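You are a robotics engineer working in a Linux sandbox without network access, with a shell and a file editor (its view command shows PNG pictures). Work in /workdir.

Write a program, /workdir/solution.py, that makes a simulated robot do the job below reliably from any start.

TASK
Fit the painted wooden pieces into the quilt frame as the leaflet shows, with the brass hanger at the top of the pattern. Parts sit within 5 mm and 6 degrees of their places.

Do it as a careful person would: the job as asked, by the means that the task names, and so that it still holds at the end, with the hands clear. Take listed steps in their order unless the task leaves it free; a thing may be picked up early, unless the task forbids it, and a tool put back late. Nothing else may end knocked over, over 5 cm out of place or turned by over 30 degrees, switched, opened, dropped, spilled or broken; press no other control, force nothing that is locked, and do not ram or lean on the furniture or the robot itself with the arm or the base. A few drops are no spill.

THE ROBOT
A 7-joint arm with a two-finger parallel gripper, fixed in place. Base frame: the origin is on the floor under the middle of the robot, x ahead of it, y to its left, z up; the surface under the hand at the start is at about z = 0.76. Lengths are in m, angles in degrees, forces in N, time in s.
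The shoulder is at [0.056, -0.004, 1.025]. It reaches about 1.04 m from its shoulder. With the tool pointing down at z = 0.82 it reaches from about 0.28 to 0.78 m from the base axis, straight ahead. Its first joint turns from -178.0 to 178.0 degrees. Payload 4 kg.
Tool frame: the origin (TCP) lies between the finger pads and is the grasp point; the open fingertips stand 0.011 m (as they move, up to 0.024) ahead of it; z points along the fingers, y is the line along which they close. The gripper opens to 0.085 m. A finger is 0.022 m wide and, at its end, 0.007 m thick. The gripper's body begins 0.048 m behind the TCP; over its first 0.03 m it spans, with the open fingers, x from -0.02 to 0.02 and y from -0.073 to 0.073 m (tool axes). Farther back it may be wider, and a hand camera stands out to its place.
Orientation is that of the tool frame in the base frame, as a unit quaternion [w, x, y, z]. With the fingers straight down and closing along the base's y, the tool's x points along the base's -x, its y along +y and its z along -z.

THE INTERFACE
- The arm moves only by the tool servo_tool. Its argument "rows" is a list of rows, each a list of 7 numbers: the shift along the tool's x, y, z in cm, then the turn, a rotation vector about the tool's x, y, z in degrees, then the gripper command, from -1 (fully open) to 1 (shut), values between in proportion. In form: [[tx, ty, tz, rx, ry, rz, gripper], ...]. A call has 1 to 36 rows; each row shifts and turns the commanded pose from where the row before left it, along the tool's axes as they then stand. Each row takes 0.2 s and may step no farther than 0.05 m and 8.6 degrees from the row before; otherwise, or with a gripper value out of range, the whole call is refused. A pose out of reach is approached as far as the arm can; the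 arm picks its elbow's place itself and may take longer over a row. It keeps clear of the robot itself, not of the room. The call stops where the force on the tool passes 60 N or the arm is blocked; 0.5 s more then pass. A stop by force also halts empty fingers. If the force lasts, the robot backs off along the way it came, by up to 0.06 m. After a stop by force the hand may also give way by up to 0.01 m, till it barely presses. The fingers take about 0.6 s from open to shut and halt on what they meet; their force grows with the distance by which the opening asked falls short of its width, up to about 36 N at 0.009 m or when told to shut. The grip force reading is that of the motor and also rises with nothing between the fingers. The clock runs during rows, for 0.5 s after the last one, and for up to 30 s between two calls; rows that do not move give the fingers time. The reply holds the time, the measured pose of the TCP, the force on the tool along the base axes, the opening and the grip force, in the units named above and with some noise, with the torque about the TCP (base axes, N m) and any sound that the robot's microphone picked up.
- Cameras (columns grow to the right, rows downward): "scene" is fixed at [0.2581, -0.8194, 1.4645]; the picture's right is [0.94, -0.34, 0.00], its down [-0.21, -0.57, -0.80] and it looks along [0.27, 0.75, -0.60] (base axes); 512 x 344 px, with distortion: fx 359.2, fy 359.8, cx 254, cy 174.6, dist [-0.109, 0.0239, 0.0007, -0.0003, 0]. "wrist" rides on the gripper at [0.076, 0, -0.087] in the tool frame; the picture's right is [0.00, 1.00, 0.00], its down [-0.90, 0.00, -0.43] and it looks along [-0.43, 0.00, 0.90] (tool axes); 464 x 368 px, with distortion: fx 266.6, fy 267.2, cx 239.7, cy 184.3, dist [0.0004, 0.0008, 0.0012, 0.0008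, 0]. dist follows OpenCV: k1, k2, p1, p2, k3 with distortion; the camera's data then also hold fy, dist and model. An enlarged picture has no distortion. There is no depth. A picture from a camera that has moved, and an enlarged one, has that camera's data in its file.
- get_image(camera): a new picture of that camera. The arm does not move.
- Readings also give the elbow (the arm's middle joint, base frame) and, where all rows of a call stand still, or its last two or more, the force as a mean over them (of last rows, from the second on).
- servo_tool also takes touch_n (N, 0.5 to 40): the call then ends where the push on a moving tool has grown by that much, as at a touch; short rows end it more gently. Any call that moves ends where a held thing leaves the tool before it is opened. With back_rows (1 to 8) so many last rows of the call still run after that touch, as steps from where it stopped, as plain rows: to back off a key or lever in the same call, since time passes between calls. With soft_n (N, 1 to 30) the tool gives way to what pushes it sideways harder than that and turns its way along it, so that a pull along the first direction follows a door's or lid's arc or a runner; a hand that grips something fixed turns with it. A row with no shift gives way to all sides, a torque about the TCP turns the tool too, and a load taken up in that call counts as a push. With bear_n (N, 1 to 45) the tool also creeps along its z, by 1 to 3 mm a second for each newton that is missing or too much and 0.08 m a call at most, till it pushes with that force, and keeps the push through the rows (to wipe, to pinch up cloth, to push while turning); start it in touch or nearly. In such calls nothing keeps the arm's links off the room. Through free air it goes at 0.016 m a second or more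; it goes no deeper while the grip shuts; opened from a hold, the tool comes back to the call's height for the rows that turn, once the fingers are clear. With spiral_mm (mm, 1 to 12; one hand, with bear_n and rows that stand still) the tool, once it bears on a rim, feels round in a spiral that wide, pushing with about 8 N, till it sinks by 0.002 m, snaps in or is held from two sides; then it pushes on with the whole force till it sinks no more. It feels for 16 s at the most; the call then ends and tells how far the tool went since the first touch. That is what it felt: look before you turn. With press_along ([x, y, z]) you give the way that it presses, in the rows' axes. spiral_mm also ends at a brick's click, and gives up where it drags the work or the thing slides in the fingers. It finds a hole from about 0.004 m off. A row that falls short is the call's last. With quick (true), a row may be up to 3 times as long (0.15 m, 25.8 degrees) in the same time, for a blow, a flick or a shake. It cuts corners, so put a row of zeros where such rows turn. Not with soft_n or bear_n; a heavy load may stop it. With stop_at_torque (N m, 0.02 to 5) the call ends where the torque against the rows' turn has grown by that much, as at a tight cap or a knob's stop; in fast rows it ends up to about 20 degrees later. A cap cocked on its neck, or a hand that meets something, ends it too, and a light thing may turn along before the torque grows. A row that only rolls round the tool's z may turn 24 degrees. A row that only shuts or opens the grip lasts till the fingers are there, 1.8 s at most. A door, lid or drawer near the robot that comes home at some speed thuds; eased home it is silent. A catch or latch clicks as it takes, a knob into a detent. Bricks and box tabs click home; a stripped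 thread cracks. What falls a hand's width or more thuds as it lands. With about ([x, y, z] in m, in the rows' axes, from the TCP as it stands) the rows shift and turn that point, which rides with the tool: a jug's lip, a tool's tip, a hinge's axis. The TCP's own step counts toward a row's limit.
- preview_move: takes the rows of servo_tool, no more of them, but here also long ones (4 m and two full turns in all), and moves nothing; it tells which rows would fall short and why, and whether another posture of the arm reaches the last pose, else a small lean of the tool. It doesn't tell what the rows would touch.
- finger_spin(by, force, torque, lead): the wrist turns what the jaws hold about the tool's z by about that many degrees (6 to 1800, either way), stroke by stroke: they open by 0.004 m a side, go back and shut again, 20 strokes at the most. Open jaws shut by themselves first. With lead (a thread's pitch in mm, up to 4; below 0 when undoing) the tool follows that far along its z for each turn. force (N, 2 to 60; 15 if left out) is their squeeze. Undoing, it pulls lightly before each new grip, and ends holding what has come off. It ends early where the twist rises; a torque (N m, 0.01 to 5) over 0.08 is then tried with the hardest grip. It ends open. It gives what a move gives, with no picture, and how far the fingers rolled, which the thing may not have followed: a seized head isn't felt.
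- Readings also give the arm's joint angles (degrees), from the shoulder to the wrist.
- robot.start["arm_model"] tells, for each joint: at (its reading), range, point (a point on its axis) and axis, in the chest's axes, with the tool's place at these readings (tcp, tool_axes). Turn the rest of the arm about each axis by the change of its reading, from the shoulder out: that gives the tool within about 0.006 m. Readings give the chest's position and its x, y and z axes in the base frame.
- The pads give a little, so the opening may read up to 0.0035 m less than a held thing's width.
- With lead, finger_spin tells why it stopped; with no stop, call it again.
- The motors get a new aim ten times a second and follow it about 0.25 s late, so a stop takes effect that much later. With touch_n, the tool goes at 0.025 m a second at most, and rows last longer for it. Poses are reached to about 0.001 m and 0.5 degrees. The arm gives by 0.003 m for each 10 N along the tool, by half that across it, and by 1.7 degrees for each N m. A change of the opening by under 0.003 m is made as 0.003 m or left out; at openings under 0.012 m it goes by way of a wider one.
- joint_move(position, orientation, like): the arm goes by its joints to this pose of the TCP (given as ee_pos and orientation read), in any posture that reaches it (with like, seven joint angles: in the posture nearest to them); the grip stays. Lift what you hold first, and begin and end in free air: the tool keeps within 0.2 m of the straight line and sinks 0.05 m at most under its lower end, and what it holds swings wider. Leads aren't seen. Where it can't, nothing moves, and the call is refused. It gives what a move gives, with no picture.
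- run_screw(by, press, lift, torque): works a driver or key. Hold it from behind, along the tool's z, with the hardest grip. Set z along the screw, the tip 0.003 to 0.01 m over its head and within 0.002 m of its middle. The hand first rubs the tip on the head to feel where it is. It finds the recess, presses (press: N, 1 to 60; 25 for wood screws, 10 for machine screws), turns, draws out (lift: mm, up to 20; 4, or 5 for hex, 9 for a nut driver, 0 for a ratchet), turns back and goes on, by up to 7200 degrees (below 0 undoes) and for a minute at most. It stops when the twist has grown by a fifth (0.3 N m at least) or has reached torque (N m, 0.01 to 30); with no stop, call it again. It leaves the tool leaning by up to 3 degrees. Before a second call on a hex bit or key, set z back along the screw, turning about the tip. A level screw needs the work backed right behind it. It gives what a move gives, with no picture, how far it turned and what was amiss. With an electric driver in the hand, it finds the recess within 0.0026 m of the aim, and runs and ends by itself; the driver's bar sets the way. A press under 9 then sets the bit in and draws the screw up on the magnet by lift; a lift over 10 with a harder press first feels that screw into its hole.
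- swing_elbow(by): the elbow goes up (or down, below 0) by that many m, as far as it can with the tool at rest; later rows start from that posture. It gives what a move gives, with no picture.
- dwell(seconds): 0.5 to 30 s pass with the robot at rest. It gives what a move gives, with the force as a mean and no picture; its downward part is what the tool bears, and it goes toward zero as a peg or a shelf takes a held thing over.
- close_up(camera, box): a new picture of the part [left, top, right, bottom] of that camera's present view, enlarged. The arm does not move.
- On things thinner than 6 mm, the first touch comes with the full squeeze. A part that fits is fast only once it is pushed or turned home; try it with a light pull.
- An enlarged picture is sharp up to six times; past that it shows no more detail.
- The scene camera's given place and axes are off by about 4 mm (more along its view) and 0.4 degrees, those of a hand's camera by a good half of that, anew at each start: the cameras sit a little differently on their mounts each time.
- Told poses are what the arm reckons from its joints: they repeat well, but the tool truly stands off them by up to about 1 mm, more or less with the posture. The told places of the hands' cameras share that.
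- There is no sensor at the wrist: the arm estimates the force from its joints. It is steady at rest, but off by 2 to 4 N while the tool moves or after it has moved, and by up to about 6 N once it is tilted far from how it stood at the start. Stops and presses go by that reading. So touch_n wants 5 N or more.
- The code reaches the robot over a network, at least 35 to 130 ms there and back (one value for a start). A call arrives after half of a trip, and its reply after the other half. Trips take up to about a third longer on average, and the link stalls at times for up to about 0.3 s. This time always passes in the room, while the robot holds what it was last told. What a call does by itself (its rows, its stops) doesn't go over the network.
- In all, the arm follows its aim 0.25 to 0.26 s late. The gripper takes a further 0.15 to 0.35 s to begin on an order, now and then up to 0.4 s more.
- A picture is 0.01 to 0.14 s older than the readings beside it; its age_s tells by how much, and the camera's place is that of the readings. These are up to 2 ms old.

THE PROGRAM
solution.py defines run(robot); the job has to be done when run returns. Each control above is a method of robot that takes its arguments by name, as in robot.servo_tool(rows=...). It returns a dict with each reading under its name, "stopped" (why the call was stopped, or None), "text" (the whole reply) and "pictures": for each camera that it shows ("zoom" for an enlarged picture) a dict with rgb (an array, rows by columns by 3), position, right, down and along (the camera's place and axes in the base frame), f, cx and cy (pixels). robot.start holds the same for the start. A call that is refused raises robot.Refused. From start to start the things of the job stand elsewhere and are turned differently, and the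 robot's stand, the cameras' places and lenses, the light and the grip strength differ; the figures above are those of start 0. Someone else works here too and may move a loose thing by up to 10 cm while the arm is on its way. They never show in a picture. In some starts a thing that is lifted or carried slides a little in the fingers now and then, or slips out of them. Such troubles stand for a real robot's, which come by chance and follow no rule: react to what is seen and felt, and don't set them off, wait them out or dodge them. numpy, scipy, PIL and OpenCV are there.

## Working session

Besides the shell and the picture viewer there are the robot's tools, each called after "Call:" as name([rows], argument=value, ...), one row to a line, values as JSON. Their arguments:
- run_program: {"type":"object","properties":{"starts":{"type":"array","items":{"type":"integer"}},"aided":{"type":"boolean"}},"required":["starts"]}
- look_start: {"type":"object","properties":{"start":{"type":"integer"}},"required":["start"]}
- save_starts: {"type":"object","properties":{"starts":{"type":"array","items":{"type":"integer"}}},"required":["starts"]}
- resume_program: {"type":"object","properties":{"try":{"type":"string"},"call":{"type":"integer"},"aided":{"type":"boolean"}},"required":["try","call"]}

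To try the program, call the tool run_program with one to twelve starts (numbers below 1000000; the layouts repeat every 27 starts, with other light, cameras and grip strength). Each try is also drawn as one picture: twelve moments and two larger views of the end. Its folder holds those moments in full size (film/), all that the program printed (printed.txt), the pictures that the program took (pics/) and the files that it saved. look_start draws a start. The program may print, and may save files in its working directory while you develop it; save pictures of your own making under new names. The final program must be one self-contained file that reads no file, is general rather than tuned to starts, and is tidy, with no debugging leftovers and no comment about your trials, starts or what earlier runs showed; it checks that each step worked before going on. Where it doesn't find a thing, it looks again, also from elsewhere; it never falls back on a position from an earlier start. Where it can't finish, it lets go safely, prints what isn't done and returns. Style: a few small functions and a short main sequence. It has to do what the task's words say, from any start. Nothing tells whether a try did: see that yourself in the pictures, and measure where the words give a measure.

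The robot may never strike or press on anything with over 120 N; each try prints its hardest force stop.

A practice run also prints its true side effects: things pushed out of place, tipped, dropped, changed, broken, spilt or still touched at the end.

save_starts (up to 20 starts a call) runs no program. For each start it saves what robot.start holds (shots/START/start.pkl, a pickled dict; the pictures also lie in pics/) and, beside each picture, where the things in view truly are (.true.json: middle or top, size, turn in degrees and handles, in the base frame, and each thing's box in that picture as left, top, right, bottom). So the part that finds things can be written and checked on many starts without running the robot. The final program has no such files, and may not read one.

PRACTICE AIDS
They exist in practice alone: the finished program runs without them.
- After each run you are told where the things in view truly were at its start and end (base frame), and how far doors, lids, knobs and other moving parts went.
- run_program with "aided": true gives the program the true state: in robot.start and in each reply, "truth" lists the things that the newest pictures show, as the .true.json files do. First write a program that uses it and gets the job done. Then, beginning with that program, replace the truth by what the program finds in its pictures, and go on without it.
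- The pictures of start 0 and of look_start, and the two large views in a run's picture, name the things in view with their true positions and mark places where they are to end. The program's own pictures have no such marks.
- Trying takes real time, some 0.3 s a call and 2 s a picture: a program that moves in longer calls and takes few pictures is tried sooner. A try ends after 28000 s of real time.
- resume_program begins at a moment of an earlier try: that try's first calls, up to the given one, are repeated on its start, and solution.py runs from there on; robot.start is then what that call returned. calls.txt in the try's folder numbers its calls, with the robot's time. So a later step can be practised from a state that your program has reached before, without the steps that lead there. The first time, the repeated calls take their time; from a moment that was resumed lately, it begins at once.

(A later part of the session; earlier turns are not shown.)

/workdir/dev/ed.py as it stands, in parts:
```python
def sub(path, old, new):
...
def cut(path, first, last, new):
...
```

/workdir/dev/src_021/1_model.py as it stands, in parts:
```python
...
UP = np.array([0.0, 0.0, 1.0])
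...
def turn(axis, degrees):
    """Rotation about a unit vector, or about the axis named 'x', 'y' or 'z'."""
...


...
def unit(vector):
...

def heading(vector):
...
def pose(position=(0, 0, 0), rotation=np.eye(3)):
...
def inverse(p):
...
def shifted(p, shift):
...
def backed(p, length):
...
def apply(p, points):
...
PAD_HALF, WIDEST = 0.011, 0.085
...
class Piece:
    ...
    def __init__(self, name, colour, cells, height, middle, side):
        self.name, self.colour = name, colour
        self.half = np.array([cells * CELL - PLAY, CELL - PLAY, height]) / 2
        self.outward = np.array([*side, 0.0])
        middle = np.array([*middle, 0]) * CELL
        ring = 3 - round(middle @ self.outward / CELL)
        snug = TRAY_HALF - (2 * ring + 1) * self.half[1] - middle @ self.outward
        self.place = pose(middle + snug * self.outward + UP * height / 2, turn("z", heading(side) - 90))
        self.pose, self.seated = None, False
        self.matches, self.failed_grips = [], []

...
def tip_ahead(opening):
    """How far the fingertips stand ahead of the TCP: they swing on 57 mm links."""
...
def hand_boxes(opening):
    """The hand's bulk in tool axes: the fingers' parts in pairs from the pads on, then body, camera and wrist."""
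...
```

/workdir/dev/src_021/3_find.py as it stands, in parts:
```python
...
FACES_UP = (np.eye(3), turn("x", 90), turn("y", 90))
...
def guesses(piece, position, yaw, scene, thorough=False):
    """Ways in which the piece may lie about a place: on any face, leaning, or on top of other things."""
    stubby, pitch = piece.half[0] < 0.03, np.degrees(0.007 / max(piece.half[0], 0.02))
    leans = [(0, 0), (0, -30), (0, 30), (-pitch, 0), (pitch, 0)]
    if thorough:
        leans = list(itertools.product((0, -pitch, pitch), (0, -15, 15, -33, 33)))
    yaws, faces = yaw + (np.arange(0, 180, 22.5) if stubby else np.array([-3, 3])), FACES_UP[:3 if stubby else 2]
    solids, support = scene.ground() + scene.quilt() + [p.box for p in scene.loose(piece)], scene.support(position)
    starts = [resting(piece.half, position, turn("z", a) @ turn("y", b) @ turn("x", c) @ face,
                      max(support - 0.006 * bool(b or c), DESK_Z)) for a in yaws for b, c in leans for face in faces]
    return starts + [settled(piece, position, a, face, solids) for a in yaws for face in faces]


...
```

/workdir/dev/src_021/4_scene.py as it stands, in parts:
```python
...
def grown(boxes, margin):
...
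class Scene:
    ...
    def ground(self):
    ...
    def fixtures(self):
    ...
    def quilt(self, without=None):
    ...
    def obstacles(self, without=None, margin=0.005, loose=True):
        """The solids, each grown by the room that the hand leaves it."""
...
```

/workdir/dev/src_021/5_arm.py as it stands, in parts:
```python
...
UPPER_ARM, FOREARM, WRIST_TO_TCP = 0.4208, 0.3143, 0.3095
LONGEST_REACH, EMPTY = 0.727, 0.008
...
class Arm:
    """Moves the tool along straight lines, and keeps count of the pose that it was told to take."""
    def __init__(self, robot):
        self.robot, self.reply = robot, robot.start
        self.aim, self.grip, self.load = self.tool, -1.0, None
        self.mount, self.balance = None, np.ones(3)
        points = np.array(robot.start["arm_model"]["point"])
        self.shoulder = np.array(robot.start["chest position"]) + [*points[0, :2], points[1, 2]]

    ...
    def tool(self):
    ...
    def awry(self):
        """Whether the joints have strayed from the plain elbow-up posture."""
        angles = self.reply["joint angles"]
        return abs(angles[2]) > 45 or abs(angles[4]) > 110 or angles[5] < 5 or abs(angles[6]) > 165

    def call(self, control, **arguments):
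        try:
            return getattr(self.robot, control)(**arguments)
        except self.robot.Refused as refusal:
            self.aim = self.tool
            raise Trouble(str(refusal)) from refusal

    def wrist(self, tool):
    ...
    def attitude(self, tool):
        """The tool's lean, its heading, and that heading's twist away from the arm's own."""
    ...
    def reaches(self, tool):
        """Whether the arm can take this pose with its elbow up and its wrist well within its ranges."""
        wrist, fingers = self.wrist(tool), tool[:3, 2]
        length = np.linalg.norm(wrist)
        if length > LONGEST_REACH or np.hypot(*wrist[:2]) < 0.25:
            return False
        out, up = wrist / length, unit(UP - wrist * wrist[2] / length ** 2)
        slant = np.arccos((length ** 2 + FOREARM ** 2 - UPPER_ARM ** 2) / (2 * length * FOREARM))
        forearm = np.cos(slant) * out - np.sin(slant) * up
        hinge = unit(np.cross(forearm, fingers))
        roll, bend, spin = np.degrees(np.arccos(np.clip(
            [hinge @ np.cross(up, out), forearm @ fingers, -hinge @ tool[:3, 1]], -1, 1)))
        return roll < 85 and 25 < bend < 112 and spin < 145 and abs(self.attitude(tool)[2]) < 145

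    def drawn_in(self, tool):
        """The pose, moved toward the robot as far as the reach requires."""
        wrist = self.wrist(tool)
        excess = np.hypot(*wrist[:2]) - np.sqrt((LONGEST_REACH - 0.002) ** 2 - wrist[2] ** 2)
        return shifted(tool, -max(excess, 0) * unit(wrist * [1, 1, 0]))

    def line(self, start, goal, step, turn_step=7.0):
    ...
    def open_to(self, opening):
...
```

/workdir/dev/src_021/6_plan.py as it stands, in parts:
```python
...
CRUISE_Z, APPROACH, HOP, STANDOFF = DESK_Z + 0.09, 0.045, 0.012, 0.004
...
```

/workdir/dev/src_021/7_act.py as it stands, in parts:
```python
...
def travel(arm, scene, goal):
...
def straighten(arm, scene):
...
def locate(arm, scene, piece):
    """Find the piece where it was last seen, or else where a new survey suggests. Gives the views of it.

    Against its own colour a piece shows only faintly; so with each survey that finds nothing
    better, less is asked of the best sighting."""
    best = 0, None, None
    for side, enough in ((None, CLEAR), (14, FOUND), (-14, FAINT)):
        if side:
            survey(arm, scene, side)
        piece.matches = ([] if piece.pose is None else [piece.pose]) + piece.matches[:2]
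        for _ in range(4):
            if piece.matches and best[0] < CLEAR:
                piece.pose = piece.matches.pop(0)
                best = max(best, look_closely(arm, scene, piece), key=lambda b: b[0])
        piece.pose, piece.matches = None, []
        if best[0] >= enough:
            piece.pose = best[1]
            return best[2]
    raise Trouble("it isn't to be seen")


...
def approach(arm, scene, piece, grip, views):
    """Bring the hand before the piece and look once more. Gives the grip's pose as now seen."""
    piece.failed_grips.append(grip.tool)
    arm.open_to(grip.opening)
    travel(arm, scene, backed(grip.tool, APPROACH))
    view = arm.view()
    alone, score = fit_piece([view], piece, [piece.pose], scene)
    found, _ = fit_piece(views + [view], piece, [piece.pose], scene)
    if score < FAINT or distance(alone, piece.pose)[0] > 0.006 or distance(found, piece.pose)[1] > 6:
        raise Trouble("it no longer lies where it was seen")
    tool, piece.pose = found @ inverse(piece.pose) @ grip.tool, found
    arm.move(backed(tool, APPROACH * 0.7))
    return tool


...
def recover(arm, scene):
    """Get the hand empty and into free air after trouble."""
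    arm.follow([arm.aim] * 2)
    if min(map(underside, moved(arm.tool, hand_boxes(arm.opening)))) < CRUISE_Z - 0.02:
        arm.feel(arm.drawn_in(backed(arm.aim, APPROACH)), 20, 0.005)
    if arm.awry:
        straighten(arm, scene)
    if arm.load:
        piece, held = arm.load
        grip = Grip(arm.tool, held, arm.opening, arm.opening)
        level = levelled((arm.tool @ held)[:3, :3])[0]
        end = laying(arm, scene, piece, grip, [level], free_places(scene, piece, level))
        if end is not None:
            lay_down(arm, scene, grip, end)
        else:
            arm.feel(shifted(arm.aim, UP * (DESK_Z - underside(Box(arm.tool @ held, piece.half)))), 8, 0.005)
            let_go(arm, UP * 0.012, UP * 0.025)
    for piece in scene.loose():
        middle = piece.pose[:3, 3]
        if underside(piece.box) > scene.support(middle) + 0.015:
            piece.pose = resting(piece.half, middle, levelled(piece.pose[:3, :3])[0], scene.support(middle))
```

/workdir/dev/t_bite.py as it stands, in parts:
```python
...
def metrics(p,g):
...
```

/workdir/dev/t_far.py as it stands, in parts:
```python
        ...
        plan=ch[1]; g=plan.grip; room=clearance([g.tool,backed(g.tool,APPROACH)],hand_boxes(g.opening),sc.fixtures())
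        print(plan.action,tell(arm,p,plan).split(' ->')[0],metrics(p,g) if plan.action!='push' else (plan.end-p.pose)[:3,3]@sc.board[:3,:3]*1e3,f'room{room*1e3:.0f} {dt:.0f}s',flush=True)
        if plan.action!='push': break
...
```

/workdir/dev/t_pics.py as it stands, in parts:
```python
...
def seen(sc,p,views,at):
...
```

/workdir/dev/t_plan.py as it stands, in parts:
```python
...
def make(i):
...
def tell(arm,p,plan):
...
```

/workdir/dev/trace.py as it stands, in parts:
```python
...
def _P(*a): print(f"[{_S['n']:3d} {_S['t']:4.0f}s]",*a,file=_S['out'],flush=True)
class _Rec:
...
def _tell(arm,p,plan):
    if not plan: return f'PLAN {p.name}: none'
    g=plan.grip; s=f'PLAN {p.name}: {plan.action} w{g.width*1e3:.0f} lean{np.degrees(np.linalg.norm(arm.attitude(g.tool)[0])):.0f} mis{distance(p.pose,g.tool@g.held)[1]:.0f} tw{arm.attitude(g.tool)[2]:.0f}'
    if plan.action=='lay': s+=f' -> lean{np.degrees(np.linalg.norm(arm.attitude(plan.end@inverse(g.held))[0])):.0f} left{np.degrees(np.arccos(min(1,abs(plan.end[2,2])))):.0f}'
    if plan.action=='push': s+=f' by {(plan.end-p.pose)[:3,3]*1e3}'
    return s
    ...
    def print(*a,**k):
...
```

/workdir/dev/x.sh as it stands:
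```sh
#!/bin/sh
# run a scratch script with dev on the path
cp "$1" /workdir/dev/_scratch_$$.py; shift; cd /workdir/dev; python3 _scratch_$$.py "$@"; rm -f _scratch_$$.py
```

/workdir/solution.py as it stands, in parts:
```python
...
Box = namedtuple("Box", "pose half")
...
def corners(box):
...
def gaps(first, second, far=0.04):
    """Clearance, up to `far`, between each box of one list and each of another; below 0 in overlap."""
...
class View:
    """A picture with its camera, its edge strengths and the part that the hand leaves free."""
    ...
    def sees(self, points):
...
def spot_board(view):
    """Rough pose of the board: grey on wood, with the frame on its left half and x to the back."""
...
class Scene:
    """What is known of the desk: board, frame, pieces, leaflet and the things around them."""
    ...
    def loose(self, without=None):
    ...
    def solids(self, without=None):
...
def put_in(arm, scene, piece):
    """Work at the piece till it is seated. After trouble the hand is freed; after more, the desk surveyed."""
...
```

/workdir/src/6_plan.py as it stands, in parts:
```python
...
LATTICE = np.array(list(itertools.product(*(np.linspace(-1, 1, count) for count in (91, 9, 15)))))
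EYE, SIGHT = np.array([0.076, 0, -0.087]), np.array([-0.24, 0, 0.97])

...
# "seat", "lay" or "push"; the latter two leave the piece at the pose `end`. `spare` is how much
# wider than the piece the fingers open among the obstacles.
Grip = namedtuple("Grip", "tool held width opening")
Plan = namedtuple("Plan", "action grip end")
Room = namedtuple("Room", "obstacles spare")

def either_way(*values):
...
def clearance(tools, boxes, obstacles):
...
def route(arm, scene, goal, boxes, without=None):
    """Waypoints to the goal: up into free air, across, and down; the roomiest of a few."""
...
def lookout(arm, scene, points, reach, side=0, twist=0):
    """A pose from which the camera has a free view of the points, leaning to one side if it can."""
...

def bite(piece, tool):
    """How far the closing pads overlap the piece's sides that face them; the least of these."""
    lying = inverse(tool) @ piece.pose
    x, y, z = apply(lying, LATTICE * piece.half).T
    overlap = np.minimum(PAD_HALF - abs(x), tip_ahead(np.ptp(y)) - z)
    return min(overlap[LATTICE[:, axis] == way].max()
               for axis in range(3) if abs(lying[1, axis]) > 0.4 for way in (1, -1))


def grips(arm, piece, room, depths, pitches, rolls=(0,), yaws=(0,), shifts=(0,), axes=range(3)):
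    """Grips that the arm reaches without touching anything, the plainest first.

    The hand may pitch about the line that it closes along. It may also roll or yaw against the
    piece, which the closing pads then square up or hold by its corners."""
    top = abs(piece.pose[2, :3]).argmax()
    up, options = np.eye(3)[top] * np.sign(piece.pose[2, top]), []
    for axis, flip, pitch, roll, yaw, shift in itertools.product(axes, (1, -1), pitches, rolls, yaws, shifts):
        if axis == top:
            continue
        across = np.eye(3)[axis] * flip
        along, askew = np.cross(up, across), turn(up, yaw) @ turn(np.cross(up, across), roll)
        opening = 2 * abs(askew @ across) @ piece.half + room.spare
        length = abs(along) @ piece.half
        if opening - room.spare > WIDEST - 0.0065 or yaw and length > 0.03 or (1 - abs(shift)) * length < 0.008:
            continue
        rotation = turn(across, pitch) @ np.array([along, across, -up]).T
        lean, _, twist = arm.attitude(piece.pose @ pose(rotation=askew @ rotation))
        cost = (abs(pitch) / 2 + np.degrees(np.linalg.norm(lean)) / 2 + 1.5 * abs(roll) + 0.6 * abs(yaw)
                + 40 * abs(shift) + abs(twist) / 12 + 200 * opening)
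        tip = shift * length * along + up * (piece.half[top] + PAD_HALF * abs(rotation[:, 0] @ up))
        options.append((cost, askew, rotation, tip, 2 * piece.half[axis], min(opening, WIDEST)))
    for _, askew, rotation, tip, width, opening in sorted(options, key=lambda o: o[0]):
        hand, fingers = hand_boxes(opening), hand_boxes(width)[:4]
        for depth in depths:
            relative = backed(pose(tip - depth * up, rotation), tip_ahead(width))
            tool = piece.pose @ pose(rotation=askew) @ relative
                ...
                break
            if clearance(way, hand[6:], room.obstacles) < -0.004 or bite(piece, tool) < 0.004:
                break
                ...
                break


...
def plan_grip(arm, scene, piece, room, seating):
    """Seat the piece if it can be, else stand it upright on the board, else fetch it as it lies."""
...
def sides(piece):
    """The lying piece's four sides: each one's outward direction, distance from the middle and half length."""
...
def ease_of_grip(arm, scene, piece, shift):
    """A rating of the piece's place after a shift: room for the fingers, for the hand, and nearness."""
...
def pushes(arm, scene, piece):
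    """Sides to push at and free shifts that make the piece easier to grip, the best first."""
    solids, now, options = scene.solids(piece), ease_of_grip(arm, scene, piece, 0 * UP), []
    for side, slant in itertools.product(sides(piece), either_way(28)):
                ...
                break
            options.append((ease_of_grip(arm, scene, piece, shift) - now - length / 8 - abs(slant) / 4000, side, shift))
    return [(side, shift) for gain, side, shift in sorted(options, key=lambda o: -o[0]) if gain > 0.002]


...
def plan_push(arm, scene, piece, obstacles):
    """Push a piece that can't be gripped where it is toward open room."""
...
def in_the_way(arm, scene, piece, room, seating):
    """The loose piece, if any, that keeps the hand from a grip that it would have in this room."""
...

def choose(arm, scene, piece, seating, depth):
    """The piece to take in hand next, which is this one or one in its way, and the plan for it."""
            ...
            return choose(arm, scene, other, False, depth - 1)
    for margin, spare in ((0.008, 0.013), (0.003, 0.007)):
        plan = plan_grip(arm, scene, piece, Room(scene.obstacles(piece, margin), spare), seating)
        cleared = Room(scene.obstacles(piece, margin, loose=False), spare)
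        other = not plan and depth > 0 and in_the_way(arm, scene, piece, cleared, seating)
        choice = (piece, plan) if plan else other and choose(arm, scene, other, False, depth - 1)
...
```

```bash
cd /workdir && cp dev/src_021/6_plan.py src/6_plan.py && cat > /tmp/a.py <<'E'
from ed import *
f='src/6_plan.py'
sub(f,'''def grips(arm, piece, room,''','''def bite(piece, tool):
    """The least area that the closing pads cover on any of the piece's sides that face them."""
    lying = inverse(tool) @ piece.pose
    x, y, z = apply(lying, LATTICE * piece.half).T
    covered = (abs(x) < PAD_HALF) & (z < tip_ahead(np.ptp(y)))
    return min(covered[LATTICE[:, axis] == way].mean() * 4 * piece.half.prod() / piece.half[axis]
               for axis in range(3) if abs(lying[1, axis]) > 0.4 for way in (1, -1))


def grips(arm, piece, room,''')
sub(f,'''EYE, SIGHT =''','''LATTICE = np.array(list(itertools.product(np.linspace(-1, 1, 19), repeat=3)))
EYE, SIGHT =''')
sub(f,'''# wider than the piece the fingers open among the obstacles.''','''# wider than the piece the fingers open among the obstacles, and `bite` the area that they must
# cover on a short piece, which else shoots out from between them.''')
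sub(f,'"obstacles spare"','"obstacles spare bite"')
sub(f,'''            if clearance(way, hand[6:], room''','''            if piece.half[0] < 0.03 and bite(piece, tool) < room.bite:
                break
            if clearance(way, hand[6:], room''')
cut(f,'''    for margin, spare in ((0.008, 0.013)''','''        other = not plan''','''    for arm.stretching, margin, *fingers in ((False, 0.008, 0.013, 1e-4), (True, 0.008, 0.010, 1e-4),
                                             (True, 0.003, 0.007, 1e-4), (True, 0.002, 0.006, 4e-5)):
        plan = plan_grip(arm, scene, piece, Room(scene.obstacles(piece, margin), *fingers), seating)
        cleared = Room(scene.obstacles(piece, margin, loose=False), *fingers)
''')
f='src/5_arm.py'
sub(f,'''        self.mount, self.balance = None, np.ones(3)''','''        self.mount, self.balance, self.stretching = None, np.ones(3), False''')
cut(f,'''        """Whether the arm can take this pose with''','''    def drawn_in''','''        """Whether the arm can take this pose with its elbow up and its wrist well within its ranges.
        When stretching for something far off, the elbow may swing aside and the wrist bend backward."""
        wrist, fingers = self.wrist(tool), tool[:3, 2]
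        length = np.linalg.norm(wrist)
        if length > LONGEST_REACH or np.hypot(*wrist[:2]) < 0.25 or abs(self.attitude(tool)[2]) > 145:
            return False
        out, up = wrist / length, unit(UP - wrist * wrist[2] / length ** 2)

        def within(forearm, most_roll, least_bend, most_spin):
            hinge = unit(np.cross(forearm, fingers))
            roll, bend, spin = np.degrees(np.arccos(np.clip(
                [hinge @ np.cross(up, out), forearm @ fingers, -hinge @ tool[:3, 1]], -1, 1)))
            return roll < most_roll and least_bend < bend < 112 and spin < most_spin

        slant = np.arccos((length ** 2 + FOREARM ** 2 - UPPER_ARM ** 2) / (2 * length * FOREARM))
        return (within(np.cos(slant) * out - np.sin(slant) * up, 85, 25, 145)
                or self.stretching and length > 0.45 and within(out, 65, 15, 120))

''')
sub(f,'''        self.aim = self.tool

    def view''','''        self.aim, self.stretching = self.tool, False

    def view''')
E
dev/x.sh /tmp/a.py; cd dev; sed -i 's/^for i,k in (\(.*\)):$/for i,k in [\1,(2,11),(19,12),(0,12),(22,11)][int(sys.argv[1])::2]:/; s/print(plan.action,/print(plan.action,"S"*arm.stretching,f"bite{bite(p,g.tool)*1e6:.0f}",/' t_far.py; export OMP_NUM_THREADS=1; (python3 t_far.py 0 > /tmp/o1 2>&1 &  python3 t_far.py 1 > /tmp/o2 2>&1; wait); cat /tmp/o1 /tmp/o2
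```

```text
3 short yellow strip [182. 339.   1.] lay S bite57 w26 lean57 mis15 tw-52 area68 yaw15 roll0 inside[-11.   4.] room4 59s
5 red center block [ 201. -379.    1.] lay S bite154 w26 lean57 mis16 tw35 area252 yaw15 roll6 inside[-13.  10.] room11 13s
20 red center block [ 191. -403.    1.] lay S bite60 w40 lean42 mis31 tw-27 area276 yaw30 roll6 inside[4. 6.] room3 44s
17 red center block [ 184. -370.    1.] lay  bite179 w40 lean50 mis6 tw40 area225 yaw0 roll6 room9 6s
2 short yellow strip [131. 433.   1.] lay  bite247 w26 lean57 mis15 tw60 area324 yaw15 roll0 inside[-5. 11.] room15 2s
0 red center block [ 130. -423.    1.] lay  bite339 w26 lean42 mis15 tw-65 area398 yaw15 roll0 inside[ 9. -6.] room12 2s
6 short yellow strip [186. 342.   1.] lay S bite113 w31 lean28 mis15 tw-43 area161 yaw15 roll0 inside[1. 7.] room4 43s
13 red center block [ 186. -405.    1.] lay S bite205 w26 lean57 mis15 tw4 area282 yaw15 roll0 inside[-13.  10.] room4 27s
23 red center block [ 197. -361.    1.] lay S bite384 w26 lean57 mis0 tw13 area389 yaw0 roll0 room27 12s
6 red center block [ 127. -429.    1.] lay  bite387 w26 lean28 mis0 tw56 area418 yaw0 roll0 room18 1s
19 red center block [ 130. -425.    1.] lay  bite145 w26 lean16 mis15 tw52 area160 yaw15 roll0 inside[-5. -2.] room10 1s
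22 short yellow strip [181. 393.   1.] lay  bite141 w26 lean33 mis23 tw-69 area270 yaw15 roll18 inside[-2.  2.] room22 3s
```

```bash
cd /workdir/dev; cat > t_best.py <<'E'
from t_bite import *
rng=np.random.default_rng(0)
for i,k in [((3,11),(6,11)),((20,12),(13,12))][int(sys.argv[1])]:
    arm,sc=make(i); arm.stretching=True
    for p in sc.pieces[:k]: p.pose=sc.frame@p.place; p.seated=True
    p=sc.pieces[k]; top=abs(p.pose[2,:3]).argmax(); up=np.eye(3)[top]*np.sign(p.pose[2,top]); fx=sc.fixtures(); gr=grown(sc.ground(),.0015)+sc.quilt()
    print(i,p.name,'zaxis in B',round(heading(p.pose[:,2])-heading(sc.board[:,0])),'leaflet',apply(inverse(sc.board),sc.leaflet[:3,3])*1e3)
    def ev(axis,flip,v):
        pitch,roll,yaw,shift,depth=v
        across=np.eye(3)[axis]*flip; along=np.cross(up,across); askew=turn(up,yaw)@turn(along,roll)
        op=2*abs(askew@across)@p.half+.007; R=turn(across,pitch)@np.array([along,across,-up]).T; w=2*p.half[axis]
        tip=shift*(abs(along)@p.half)*along+up*(p.half[top]+PAD_HALF*abs(R[:,0]@up))
        tool=p.pose@pose(rotation=askew)@backed(pose(tip-depth*up,R),tip_ahead(w))
        way=[tool,shifted(tool,UP*HOP),backed(tool,APPROACH)]
        if not all(map(arm.reaches,way)): return -9,0,0
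        h=hand_boxes(op); g=min(clearance(way,h,gr),clearance([tool],hand_boxes(w)[:4],gr)); r=clearance(way,h,fx); b=bite(p,tool)*1e6
        return min(r,.008)*100+min(b,130)/130+min(g,0)*500-abs(yaw)/300-abs(roll)/200,r*1e3,b
    lo,hi=np.array([-72,-20,-45,-.8,.004]),np.array([72,20,45,.8,.024])
    for axis in range(3):
      if axis==top: continue
      res=[]
      for flip in (1,-1):
        S=sorted(((ev(axis,flip,v),tuple(v)) for v in rng.uniform(lo,hi,(1500,5))),reverse=True)[:3]
        for e,v in S:
            for it in range(500):
                u=np.clip(v+rng.normal(size=5)*(hi-lo)*.05*rng.random(),lo,hi); f=ev(axis,flip,u)
                if f>e: e,v=f,u
            res.append((e,tuple(v)))
      for e,v in sorted(res,reverse=True)[:2]: print('  w',round(p.half[axis]*2e3),'score,room,bite',np.round(e,1),'pitch,roll,yaw,shift,depth',np.array(v)*[1,1,1,1,1e3],flush=True)
E
export OMP_NUM_THREADS=1; (python3 t_best.py 0 > /tmp/o1 2>&1 &  python3 t_best.py 1 > /tmp/o2 2>&1; wait); cat /tmp/o1 /tmp/o2
```

```text
3 short yellow strip zaxis in B -3 leaflet [257.99 107.26 121.  ]
  w 26 score,room,bite [  1.2   3.2 128. ] pitch,roll,yaw,shift,depth [ 57.63  -7.22 -23.61   0.12  16.47]
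  w 26 score,room,bite [ 1.1  7.8 53. ] pitch,roll,yaw,shift,depth [ 58.06  -6.42 -23.31  -0.12  13.06]
  w 31 score,room,bite [ 0.8  8.  29.3] pitch,roll,yaw,shift,depth [37.8  11.16 37.36  0.65 10.08]
  w 31 score,room,bite [ 0.8  7.5 31.1] pitch,roll,yaw,shift,depth [-42.2   -9.9   39.43  -0.65  10.63]
6 short yellow strip zaxis in B -86 leaflet [275.  105.  120.5]
  w 26 score,room,bite [  1.7   8.  141.2] pitch,roll,yaw,shift,depth [ 20.81 -13.42  -0.16   0.78  14.55]
  w 26 score,room,bite [  1.6   7.8 130.2] pitch,roll,yaw,shift,depth [ 15.46 -14.54   0.06   0.48  12.54]
  w 31 score,room,bite [  1.8   8.1 133.6] pitch,roll,yaw,shift,depth [ 53.46  -0.12 -12.43  -0.15  18.01]
  w 31 score,room,bite [  1.8   8.  133.6] pitch,roll,yaw,shift,depth [ 54.45  -1.09 -11.44  -0.15  18.17]
20 red center block zaxis in B -105 leaflet [277.4  107.23 121.  ]
  w 26 score,room,bite [0.7 8.1 0. ] pitch,roll,yaw,shift,depth [19.33 11.33 25.35 -0.8   4.12]
  w 26 score,room,bite [0.6 8.6 0. ] pitch,roll,yaw,shift,depth [24.02 15.8  29.91 -0.57  4.49]
  w 40 score,room,bite [  1.4   5.2 129.9] pitch,roll,yaw,shift,depth [-42.13  -1.97 -41.69  -0.52  21.79]
  w 40 score,room,bite [  1.3   5.1 126.2] pitch,roll,yaw,shift,depth [-42.16  -2.2  -41.95  -0.53  20.25]
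13 red center block zaxis in B 175 leaflet [275.  105.  120.5]
  w 26 score,room,bite [  1.7   8.1 131. ] pitch,roll,yaw,shift,depth [ 55.86   3.85 -16.92  -0.5   21.57]
  w 26 score,room,bite [  1.7   8.  131. ] pitch,roll,yaw,shift,depth [ 54.73   8.13 -20.09  -0.4   18.2 ]
  w 40 score,room,bite [  1.7   8.  159.2] pitch,roll,yaw,shift,depth [44.6   6.28 33.61  0.62 20.72]
  w 40 score,room,bite [  1.5   7.5 115.3] pitch,roll,yaw,shift,depth [-43.69  -5.13  34.99  -0.61  17.71]
```

```bash
cd /workdir/dev; sed -i 's/^    p=sc.pieces\[k\]; top=/    p=sc.pieces[k]; p.pose[:3,:3]=turn("z",90)@p.pose[:3,:3]\n    if i==6: sc.leaflet=sc.board@pose([.261,.1045,.1205],turn("y",-54))\n    top=/; s/\[((3,11),(6,11)),((20,12),(13,12))\]/[((6,11),),((20,12),)]/' t_best.py; export OMP_NUM_THREADS=1; (python3 t_best.py 0 > /tmp/o1 2>&1 &  python3 t_best.py 1 > /tmp/o2 2>&1; wait); cat /tmp/o1 /tmp/o2; grep -h -A3 "PLAN short yellow\|PLAN red" ../runs/019_start{3,6}/out.txt | grep "PLAN\|>>>" | cut -c1-120; grep -h "PLAN red\|>>> red" ../runs/019_start{5,13,23}/out.txt | head -12| cut -c1-120
```

```text
6 short yellow strip zaxis in B 4 leaflet [261.  104.5 120.5]
  w 26 score,room,bite [  1.2   2.1 130.2] pitch,roll,yaw,shift,depth [53.77 -2.83 -8.17 -0.15 14.84]
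  w 26 score,room,bite [  1.2   2.1 130.2] pitch,roll,yaw,shift,depth [55.09 -3.27 -7.98 -0.14 14.65]
  w 31 score,room,bite [ 1.   8.1 40.3] pitch,roll,yaw,shift,depth [ 13.32 -14.93  -0.25   0.69   8.66]
  w 31 score,room,bite [0.7 8.2 0. ] pitch,roll,yaw,shift,depth [ 1.13 19.98  0.86  0.66  4.11]
20 red center block zaxis in B -15 leaflet [277.4  107.23 121.  ]
  w 26 score,room,bite [  1.8   8.1 145.2] pitch,roll,yaw,shift,depth [58.29 -0.15 -0.4  -0.66 19.48]
  w 26 score,room,bite [  1.8   8.  131. ] pitch,roll,yaw,shift,depth [59.44  0.05 -3.02 -0.57 16.78]
  w 40 score,room,bite [0.6 8.1 0. ] pitch,roll,yaw,shift,depth [-42.39  -7.57  44.67  -0.24   8.09]
  w 40 score,room,bite [0.6 8.2 0. ] pitch,roll,yaw,shift,depth [39.77  9.63 41.76 -0.3   7.98]
[448  684s] PLAN short yellow strip: lay w26 lean50 mis30 tw-68 -> lean40 left0 (8.1s)
[456  708s] >>> short yellow strip: the fingers didn't close on its faces
[467  728s] PLAN short yellow strip: lay w26 lean57 mis35 tw-50 -> lean40 left0 (29.9s)
[471  766s] >>> short yellow strip: it no longer lies where it was seen
[507  827s] PLAN short yellow strip: lay w26 lean59 mis35 tw-47 -> lean33 left0 (26.9s)
[515  868s] >>> short yellow strip: the fingers didn't close on its faces
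[526  887s] PLAN short yellow strip: drag w0 lean49 mis0 tw33 by [-6.4 44.5  0. ] (32.1s)
[533  930s] >>> short yellow strip: the fingers didn't come down on its top
[565  984s] PLAN short yellow strip: lay w26 lean42 mis0 tw-39 -> lean48 left0 
[574  999s] >>> short yellow strip: there is no free way for the hand
[591 1027s] PLAN short yellow strip: lay w26 lean22 mis0 tw-39 -> lean48 left20 
[614 1068s] PLAN short yellow strip: seat w26 lean0 mis0 tw-5 
[645 1114s] PLAN red center block: seat w26 lean0 mis0 tw-28 
[537  764s] PLAN short yellow strip: lay w26 lean50 mis16 tw-49 -> lean40 left0 (6.8s)
[542  778s] >>> short yellow strip: it no longer lies where it was seen
[558  797s] PLAN short yellow strip: drag w0 lean56 mis0 tw30 by [-38.5  23.3   0. ] (18.1s)
[566  829s] >>> short yellow strip: the fingers didn't come down on its top
[601  882s] PLAN short yellow strip: drag w0 lean49 mis0 tw34 by [-38.7  23.    0. ] (20.5s)
[609  916s] >>> short yellow strip: the fingers didn't come down on its top
[620  929s] PLAN short yellow strip: lay w26 lean58 mis19 tw-44 -> lean33 left0 (14.5s)
[645  982s] PLAN short yellow strip: seat w26 lean0 mis0 tw-36 
[677 1027s] PLAN red center block: lay w26 lean42 mis0 tw-57 -> lean48 left0 
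[702 1068s] PLAN red center block: seat w26 lean0 mis0 tw22 
[556  797s] PLAN red center block: lay w26 lean50 mis16 tw29 -> lean40 left0 (13.1s)
[582  850s] PLAN red center block: seat w26 lean0 mis0 tw28 
[639  946s] PLAN red center block: lay w40 lean43 mis32 tw-57 -> lean42 left90 (9.6s)
[640  958s] >>> red center block: there is no free way for the hand
[653  977s] PLAN red center block: lay w40 lean43 mis32 tw-57 -> lean42 left90 (9.5s)
[654  988s] >>> red center block: there is no free way for the hand
[690 1042s] PLAN red center block: lay w40 lean43 mis32 tw-56 -> lean42 left90 (9.5s)
[699 1067s] >>> red center block: the fingers didn't close on its faces
[502  726s] PLAN red center block: lay w26 lean50 mis16 tw32 -> lean40 left0 (3.6s)
[529  771s] PLAN red center block: seat w26 lean0 mis0 tw26 
```

```bash
cd /workdir/dev; cat > /tmp/a.py <<'E'
from ed import *
f='src/6_plan.py'
sub(f,'''        if opening - room.spare > WIDEST - 0.0065 or yaw and length > 0.03 or (1 - abs(shift)) * length < 0.008:
''','''        if opening - room.spare > WIDEST - 0.0065 or not piece.short and (yaw or (1 - abs(shift)) * length < 0.008):
''')
sub(f,'if piece.half[0] < 0.03 and bite','if piece.short and bite')
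sub('src/1_model.py','''        self.outward = np.array([*side, 0.0])
''','''        self.outward, self.short = np.array([*side, 0.0]), cells < 3
''')
sub('src/3_find.py','''    stubby, pitch = piece.half[0] < 0.03, np.degrees(0.007 / max(piece.half[0], 0.02))''','''    pitch = np.degrees(0.007 / max(piece.half[0], 0.02))''')
sub('src/3_find.py','''    yaws, faces = yaw + (np.arange(0, 180, 22.5) if stubby else np.array([-3, 3])), FACES_UP[:3 if stubby else 2]''','''    yaws, faces = (yaw + np.arange(0, 180, 22.5), FACES_UP) if piece.short else ((yaw - 3, yaw + 3), FACES_UP[:2])''')
E
./x.sh /tmp/a.py; cat > /tmp/b.py <<'E'
from t_bite import *
i=int(sys.argv[1]); arm,sc=make(i); arm.stretching=True
for p in sc.pieces[:11]: p.pose=sc.frame@p.place; p.seated=True
p=sc.pieces[11]
if i==6: p.pose[:3,:3]=turn("z",90)@p.pose[:3,:3]; sc.leaflet=sc.board@pose([.261,.1045,.1205],turn("y",-54))
B=sc.board[:3,:3]
print([((s@B)[:2]*1e3).round().tolist() for _,s in pushes(arm,sc,p)][:40])
start=p.pose
for m in (.008,.003):
    p.pose=start
    t0=time.time(); plan=plan_push(arm,sc,p,sc.obstacles(p,m))
    print(i,m,plan and (tell(arm,p,plan),(plan.end-p.pose)[:3,3]@B*1e3,plan.grip.tool[:3,2]@B),round(time.time()-t0))
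    if plan:
        p.pose=plan.end
        for mm,*f in ((.008,.010,1e-4),(.003,.007,1e-4)):
            g=plan_grip(arm,sc,p,Room(sc.obstacles(p,mm),*f),True); print('   then',mm,g and (tell(arm,p,g),round(bite(p,g.grip.tool)*1e6)))
E
export OMP_NUM_THREADS=1; (./x.sh /tmp/b.py 3 > /tmp/o1 2>&1 &  ./x.sh /tmp/b.py 6 > /tmp/o2 2>&1; wait); cat /tmp/o1 /tmp/o2
```

```text
[[-17.0, 36.0], [2.0, 40.0], [-13.0, 27.0], [2.0, 30.0], [-17.0, 10.0], [3.0, 50.0], [-8.0, 18.0], [1.0, 20.0], [-10.0, 1.0], [1.0, 10.0], [-9.0, 5.0]]
3 0.008 ('w0 lean40 mis0 tw-33', array([-17.14,  10.3 ,   0.  ]), array([ 0.57, -0.29, -0.77])) 1
   then 0.008 ('w26 lean22 mis15 tw-44 -> lean48 left20/20 drop0', 130)
   then 0.003 ('w26 lean22 mis0 tw-27 -> lean48 left20/20 drop0', 267)
3 0.003 ('w0 lean40 mis0 tw-33', array([-17.14,  10.3 ,   0.  ]), array([ 0.57, -0.29, -0.77])) 1
   then 0.008 ('w26 lean22 mis15 tw-44 -> lean48 left20/20 drop0', 130)
   then 0.003 ('w26 lean22 mis0 tw-27 -> lean48 left20/20 drop0', 267)
[[-3.0, 40.0], [-16.0, 25.0], [-20.0, -1.0], [-2.0, 30.0], [-18.0, 8.0], [-1.0, 20.0], [-11.0, 17.0], [-10.0, -1.0], [-1.0, 10.0], [-3.0, 50.0], [-9.0, 4.0]]
6 0.008 ('w0 lean40 mis0 tw58', array([-19.95,  -1.4 ,   0.  ]), array([ 0.6 , -0.22, -0.77])) 1
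   then 0.008 ('w26 lean35 mis15 tw-46 -> lean45 left10/10 drop0', 128)
   then 0.003 ('w26 lean22 mis0 tw-25 -> lean48 left20/20 drop0', 221)
6 0.003 ('w0 lean25 mis0 tw70', array([-19.95,  -1.4 ,   0.  ]), array([ 0.38,  0.18, -0.91])) 1
   then 0.008 ('w26 lean35 mis15 tw-46 -> lean45 left10/10 drop0', 128)
   then 0.003 ('w26 lean22 mis0 tw-25 -> lean48 left20/20 drop0', 221)
```

```bash
cd /workdir; cat > /tmp/a.py <<'E'
from ed import *
f='src/6_plan.py'
s=open('/workdir/'+f).read()
i=s.index('def choose(')
s=s[:i]+'''def choose_grip(arm, scene, piece, seating, depth, margin, *fingers):
    """A plan to grip the piece, or else one for the piece that is in the way of its grip."""
    plan = plan_grip(arm, scene, piece, Room(scene.obstacles(piece, margin), *fingers), seating)
    if plan:
        return piece, plan
    cleared = Room(scene.obstacles(piece, margin, loose=False), *fingers)
    other = depth > 0 and in_the_way(arm, scene, piece, cleared, seating)
    return choose(arm, scene, other, False, depth - 1) if other else None


def choose(arm, scene, piece, seating, depth):
    """The piece to take in hand next, which is this one or one in its way, and the plan for it.
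    A firm grip is best, the roomier the better; then comes a push, and last a scant grip."""
    home = [Box(scene.frame @ piece.place @ pose(UP * 0.02), piece.half + 0.015)]
    for other in scene.loose(piece):
        if seating and gaps(home, [other.box]).min() < 0:
            return choose(arm, scene, other, False, depth - 1)
    for arm.stretching, margin, spare in ((False, 0.008, 0.013), (True, 0.007, 0.010), (True, 0.003, 0.007)):
        choice = choose_grip(arm, scene, piece, seating, depth, margin, spare, FIRM)
        if choice:
            return choice
    for margin in (0.008, 0.002):
        plan = plan_push(arm, scene, piece, scene.obstacles(piece, margin))
        if plan:
            return piece, plan
    return choose_grip(arm, scene, piece, seating, depth, 0.002, 0.006, SCANT)


'''
open('/workdir/'+f,'w').write(s)
sub(f,'LATTICE = ','FIRM, SCANT = 100e-6, 40e-6\nLATTICE = ')
cut(f,'''    solids, now, options = scene.solids(piece), ease''','''            options.append((ease_of_grip''','''    def room(shift):
        return gaps([Box(shifted(piece.pose, shift + UP * 0.002), piece.half - 0.001)], scene.solids(piece))

    now, least, options = ease_of_grip(arm, scene, piece, 0 * UP), np.minimum(room(0 * UP), 0) - 0.0005, []
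    for side, slant in itertools.product(sides(piece), either_way(28)):
        for length in np.arange(0.01, 0.125, 0.01):
            shift = -length * turn("z", slant) @ side[0]
            if (room(shift) < least).any():
                break
''')
sub('src/5_arm.py','''        """Whether the joints have strayed from the plain elbow-up posture."""
        angles = self.reply["joint angles"]
        return abs(''','''        """Whether the joints may have strayed from the plain elbow-up posture."""
        angles = self.reply["joint angles"]
        return self.stretching or abs(''')
f='src/7_act.py'
sub(f,'''    best = 0, None, None
    for side, enough''','''    if arm.awry:
        straighten(arm, scene)
    best = 0, None, None
    for side, enough''')
cut(f,'''    """Bring the hand before the piece and look once more.''','''    alone, score''','''    """Bring the hand before the piece and look once more, unless the fingers hide it. Gives the
    grip's pose as now seen."""
    piece.failed_grips.append(grip.tool)
    arm.open_to(grip.opening)
    travel(arm, scene, backed(grip.tool, APPROACH))
    view = arm.view()
    if view.sees(apply(piece.pose, LATTICE * piece.half)).mean() < 0.3:
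        return grip.tool
''')
E
dev/x.sh /tmp/a.py; cat > dev/far.py <<'E'
def _run(robot):
    arm = Arm(robot)
    scene = Scene(spot_board(View(robot.start["pictures"]["scene"])))
    co=carry_out; fo=arm.follow
    def follow(*a,**k):
        try: return fo(*a,**k)
        finally:
            if arm.stretching: _P('      j',np.round(arm.reply['joint angles']).astype(int).tolist(),'elbow z',arm.reply['elbow'][2],'F',arm.reply['force'],'w',arm.opening)
    arm.follow=follow
    def c(arm,scene,piece,plan,views):
        if plan.action=='seat': raise StopIteration
        co(arm,scene,piece,plan,views)
    globals()['carry_out']=c
    for k in _WHICH:
        try: put_in(arm,scene,scene.pieces[k]); _P('FAILED',k)
        except StopIteration: _P('DONE',k)
E
cat > build.sh <<'E'
#!/bin/sh
cd /workdir
cat src/*.py > solution.py
[ -n "$1" ] && cat dev/trace.py >> solution.py
[ "$1" = drop ] && echo "_DROP=True" >> solution.py
[ "$1" = far ] && cat dev/far.py >> solution.py && echo "_WHICH=$2" >> solution.py
python3 -m py_compile solution.py && wc -l solution.py
E
sed -i "s/s=f'PLAN {p.name}: {plan.action} w/s=f'PLAN {p.name}: {plan.action} {\"S\"*arm.stretching} b{bite(p,g.tool)*1e6:.0f} w/" dev/trace.py
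cd dev; cat > t_far.py <<'E'
from t_bite import *
for i,k in [(3,11),(6,11),(5,12),(13,12),(20,12),(23,12),(17,12)]:
    arm,sc=make(i)
    for p in sc.pieces[:k]: p.pose=sc.frame@p.place; p.seated=True
    p=sc.pieces[k]; p.pose[:3,:3]=turn('z',90*int(sys.argv[1]))@p.pose[:3,:3]
    if i==6: sc.leaflet=sc.board@pose([.261,.1045,.1205],turn("y",-54))
    print(i,p.name,(apply(inverse(sc.board),p.pose[:3,3])*1e3).round(),round(heading(p.pose[:,2])-heading(sc.board[:,0])),end=' ')
    for step in range(3):
        t0=time.time(); ch=choose(arm,sc,p,True,2); dt=time.time()-t0
        if not ch: print('NO PLAN',round(dt)); break
        plan=ch[1]; g=plan.grip; room=clearance([g.tool,backed(g.tool,APPROACH)],hand_boxes(g.opening),sc.fixtures())
        st=arm.stretching; arm.stretching=False; arm.aim=lookout(arm,sc,corners(p.box),.22,side=16); arm.stretching=st
        try: w=len(route(arm,sc,backed(g.tool,APPROACH),hand_boxes(g.opening)))
        except Trouble: w='NO ROUTE'
        print(plan.action,"S"*arm.stretching,f"bite{bite(p,g.tool)*1e6:.0f}",tell(arm,p,plan).split(' ->')[0],metrics(p,g) if plan.action!='push' else (plan.end-p.pose)[:3,3]@sc.board[:3,:3]*1e3,f'room{room*1e3:.0f} {dt:.0f}s',w,flush=True)
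        if plan.action!='push': break
        p.pose=plan.end
E
export OMP_NUM_THREADS=1; (python3 t_far.py 0 > /tmp/o1 2>&1 &  python3 t_far.py 1 > /tmp/o2 2>&1; wait); cat /tmp/o1; echo; cat /tmp/o2
```

```text
3 short yellow strip [182. 339.   1.] -3 push S bite0 w0 lean40 mis0 tw-33 [-17.14  10.3    0.  ] room13 106s 2
lay  bite130 w26 lean22 mis15 tw-44 area141 yaw15 roll0 inside[-1.  2.] room11 2s 3
6 short yellow strip [186. 342.   1.] -86 push S bite90 w0 lean40 mis0 tw58 [-19.95  -1.4    0.  ] room18 97s 2
lay  bite112 w31 lean42 mis15 tw-48 area162 yaw15 roll0 inside[-1.  9.] room12 18s 3
5 red center block [ 201. -379.    1.] 13 lay S bite157 w26 lean57 mis15 tw33 area216 yaw15 roll0 inside[-15.  10.] room9 26s 4
13 red center block [ 186. -405.    1.] 175 lay S bite182 w26 lean42 mis0 tw25 area171 yaw0 roll0 room5 55s 4
20 red center block [ 191. -403.    1.] -105 lay S bite60 w40 lean42 mis31 tw-27 area276 yaw30 roll6 inside[4. 6.] room3 92s 3
23 red center block [ 197. -361.    1.] 164 lay S bite376 w26 lean50 mis0 tw13 area391 yaw0 roll0 room19 22s 4
17 red center block [ 184. -370.    1.] -85 lay  bite179 w40 lean50 mis6 tw40 area225 yaw0 roll6 room9 12s 3

3 short yellow strip [182. 339.   1.] 87 push S bite0 w0 lean40 mis0 tw-33 [-19.97   1.05   0.  ] room8 103s 2
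lay  bite110 w31 lean16 mis15 tw-42 area159 yaw15 roll0 inside[-2.  9.] room12 17s 2
6 short yellow strip [186. 342.   1.] 4 push S bite179 w0 lean40 mis0 tw58 [-19.95  -1.4    0.  ] room18 101s 2
lay  bite128 w26 lean35 mis15 tw-46 area149 yaw15 roll0 inside[-3.  5.] room11 3s 3
5 red center block [ 201. -379.    1.] 103 lay S bite119 w40 lean57 mis30 tw11 area312 yaw30 roll0 inside[6. 8.] room14 37s 3
13 red center block [ 186. -405.    1.] -95 lay S bite57 w40 lean50 mis30 tw-18 area290 yaw30 roll0 inside[3. 5.] room4 93s 4
20 red center block [ 191. -403.    1.] -15 lay S bite122 w26 lean42 mis0 tw14 area114 yaw0 roll0 room9 26s 4
23 red center block [ 197. -361.    1.] -106 lay S bite280 w40 lean50 mis0 tw13 area290 yaw0 roll0 room19 31s 4
17 red center block [ 184. -370.    1.] 5 lay  bite253 w26 lean50 mis6 tw40 area297 yaw0 roll6 room10 3s 3
```

```bash
cd /workdir; ./build.sh far '(1,11,12)'
```

```text
1760 solution.py
```

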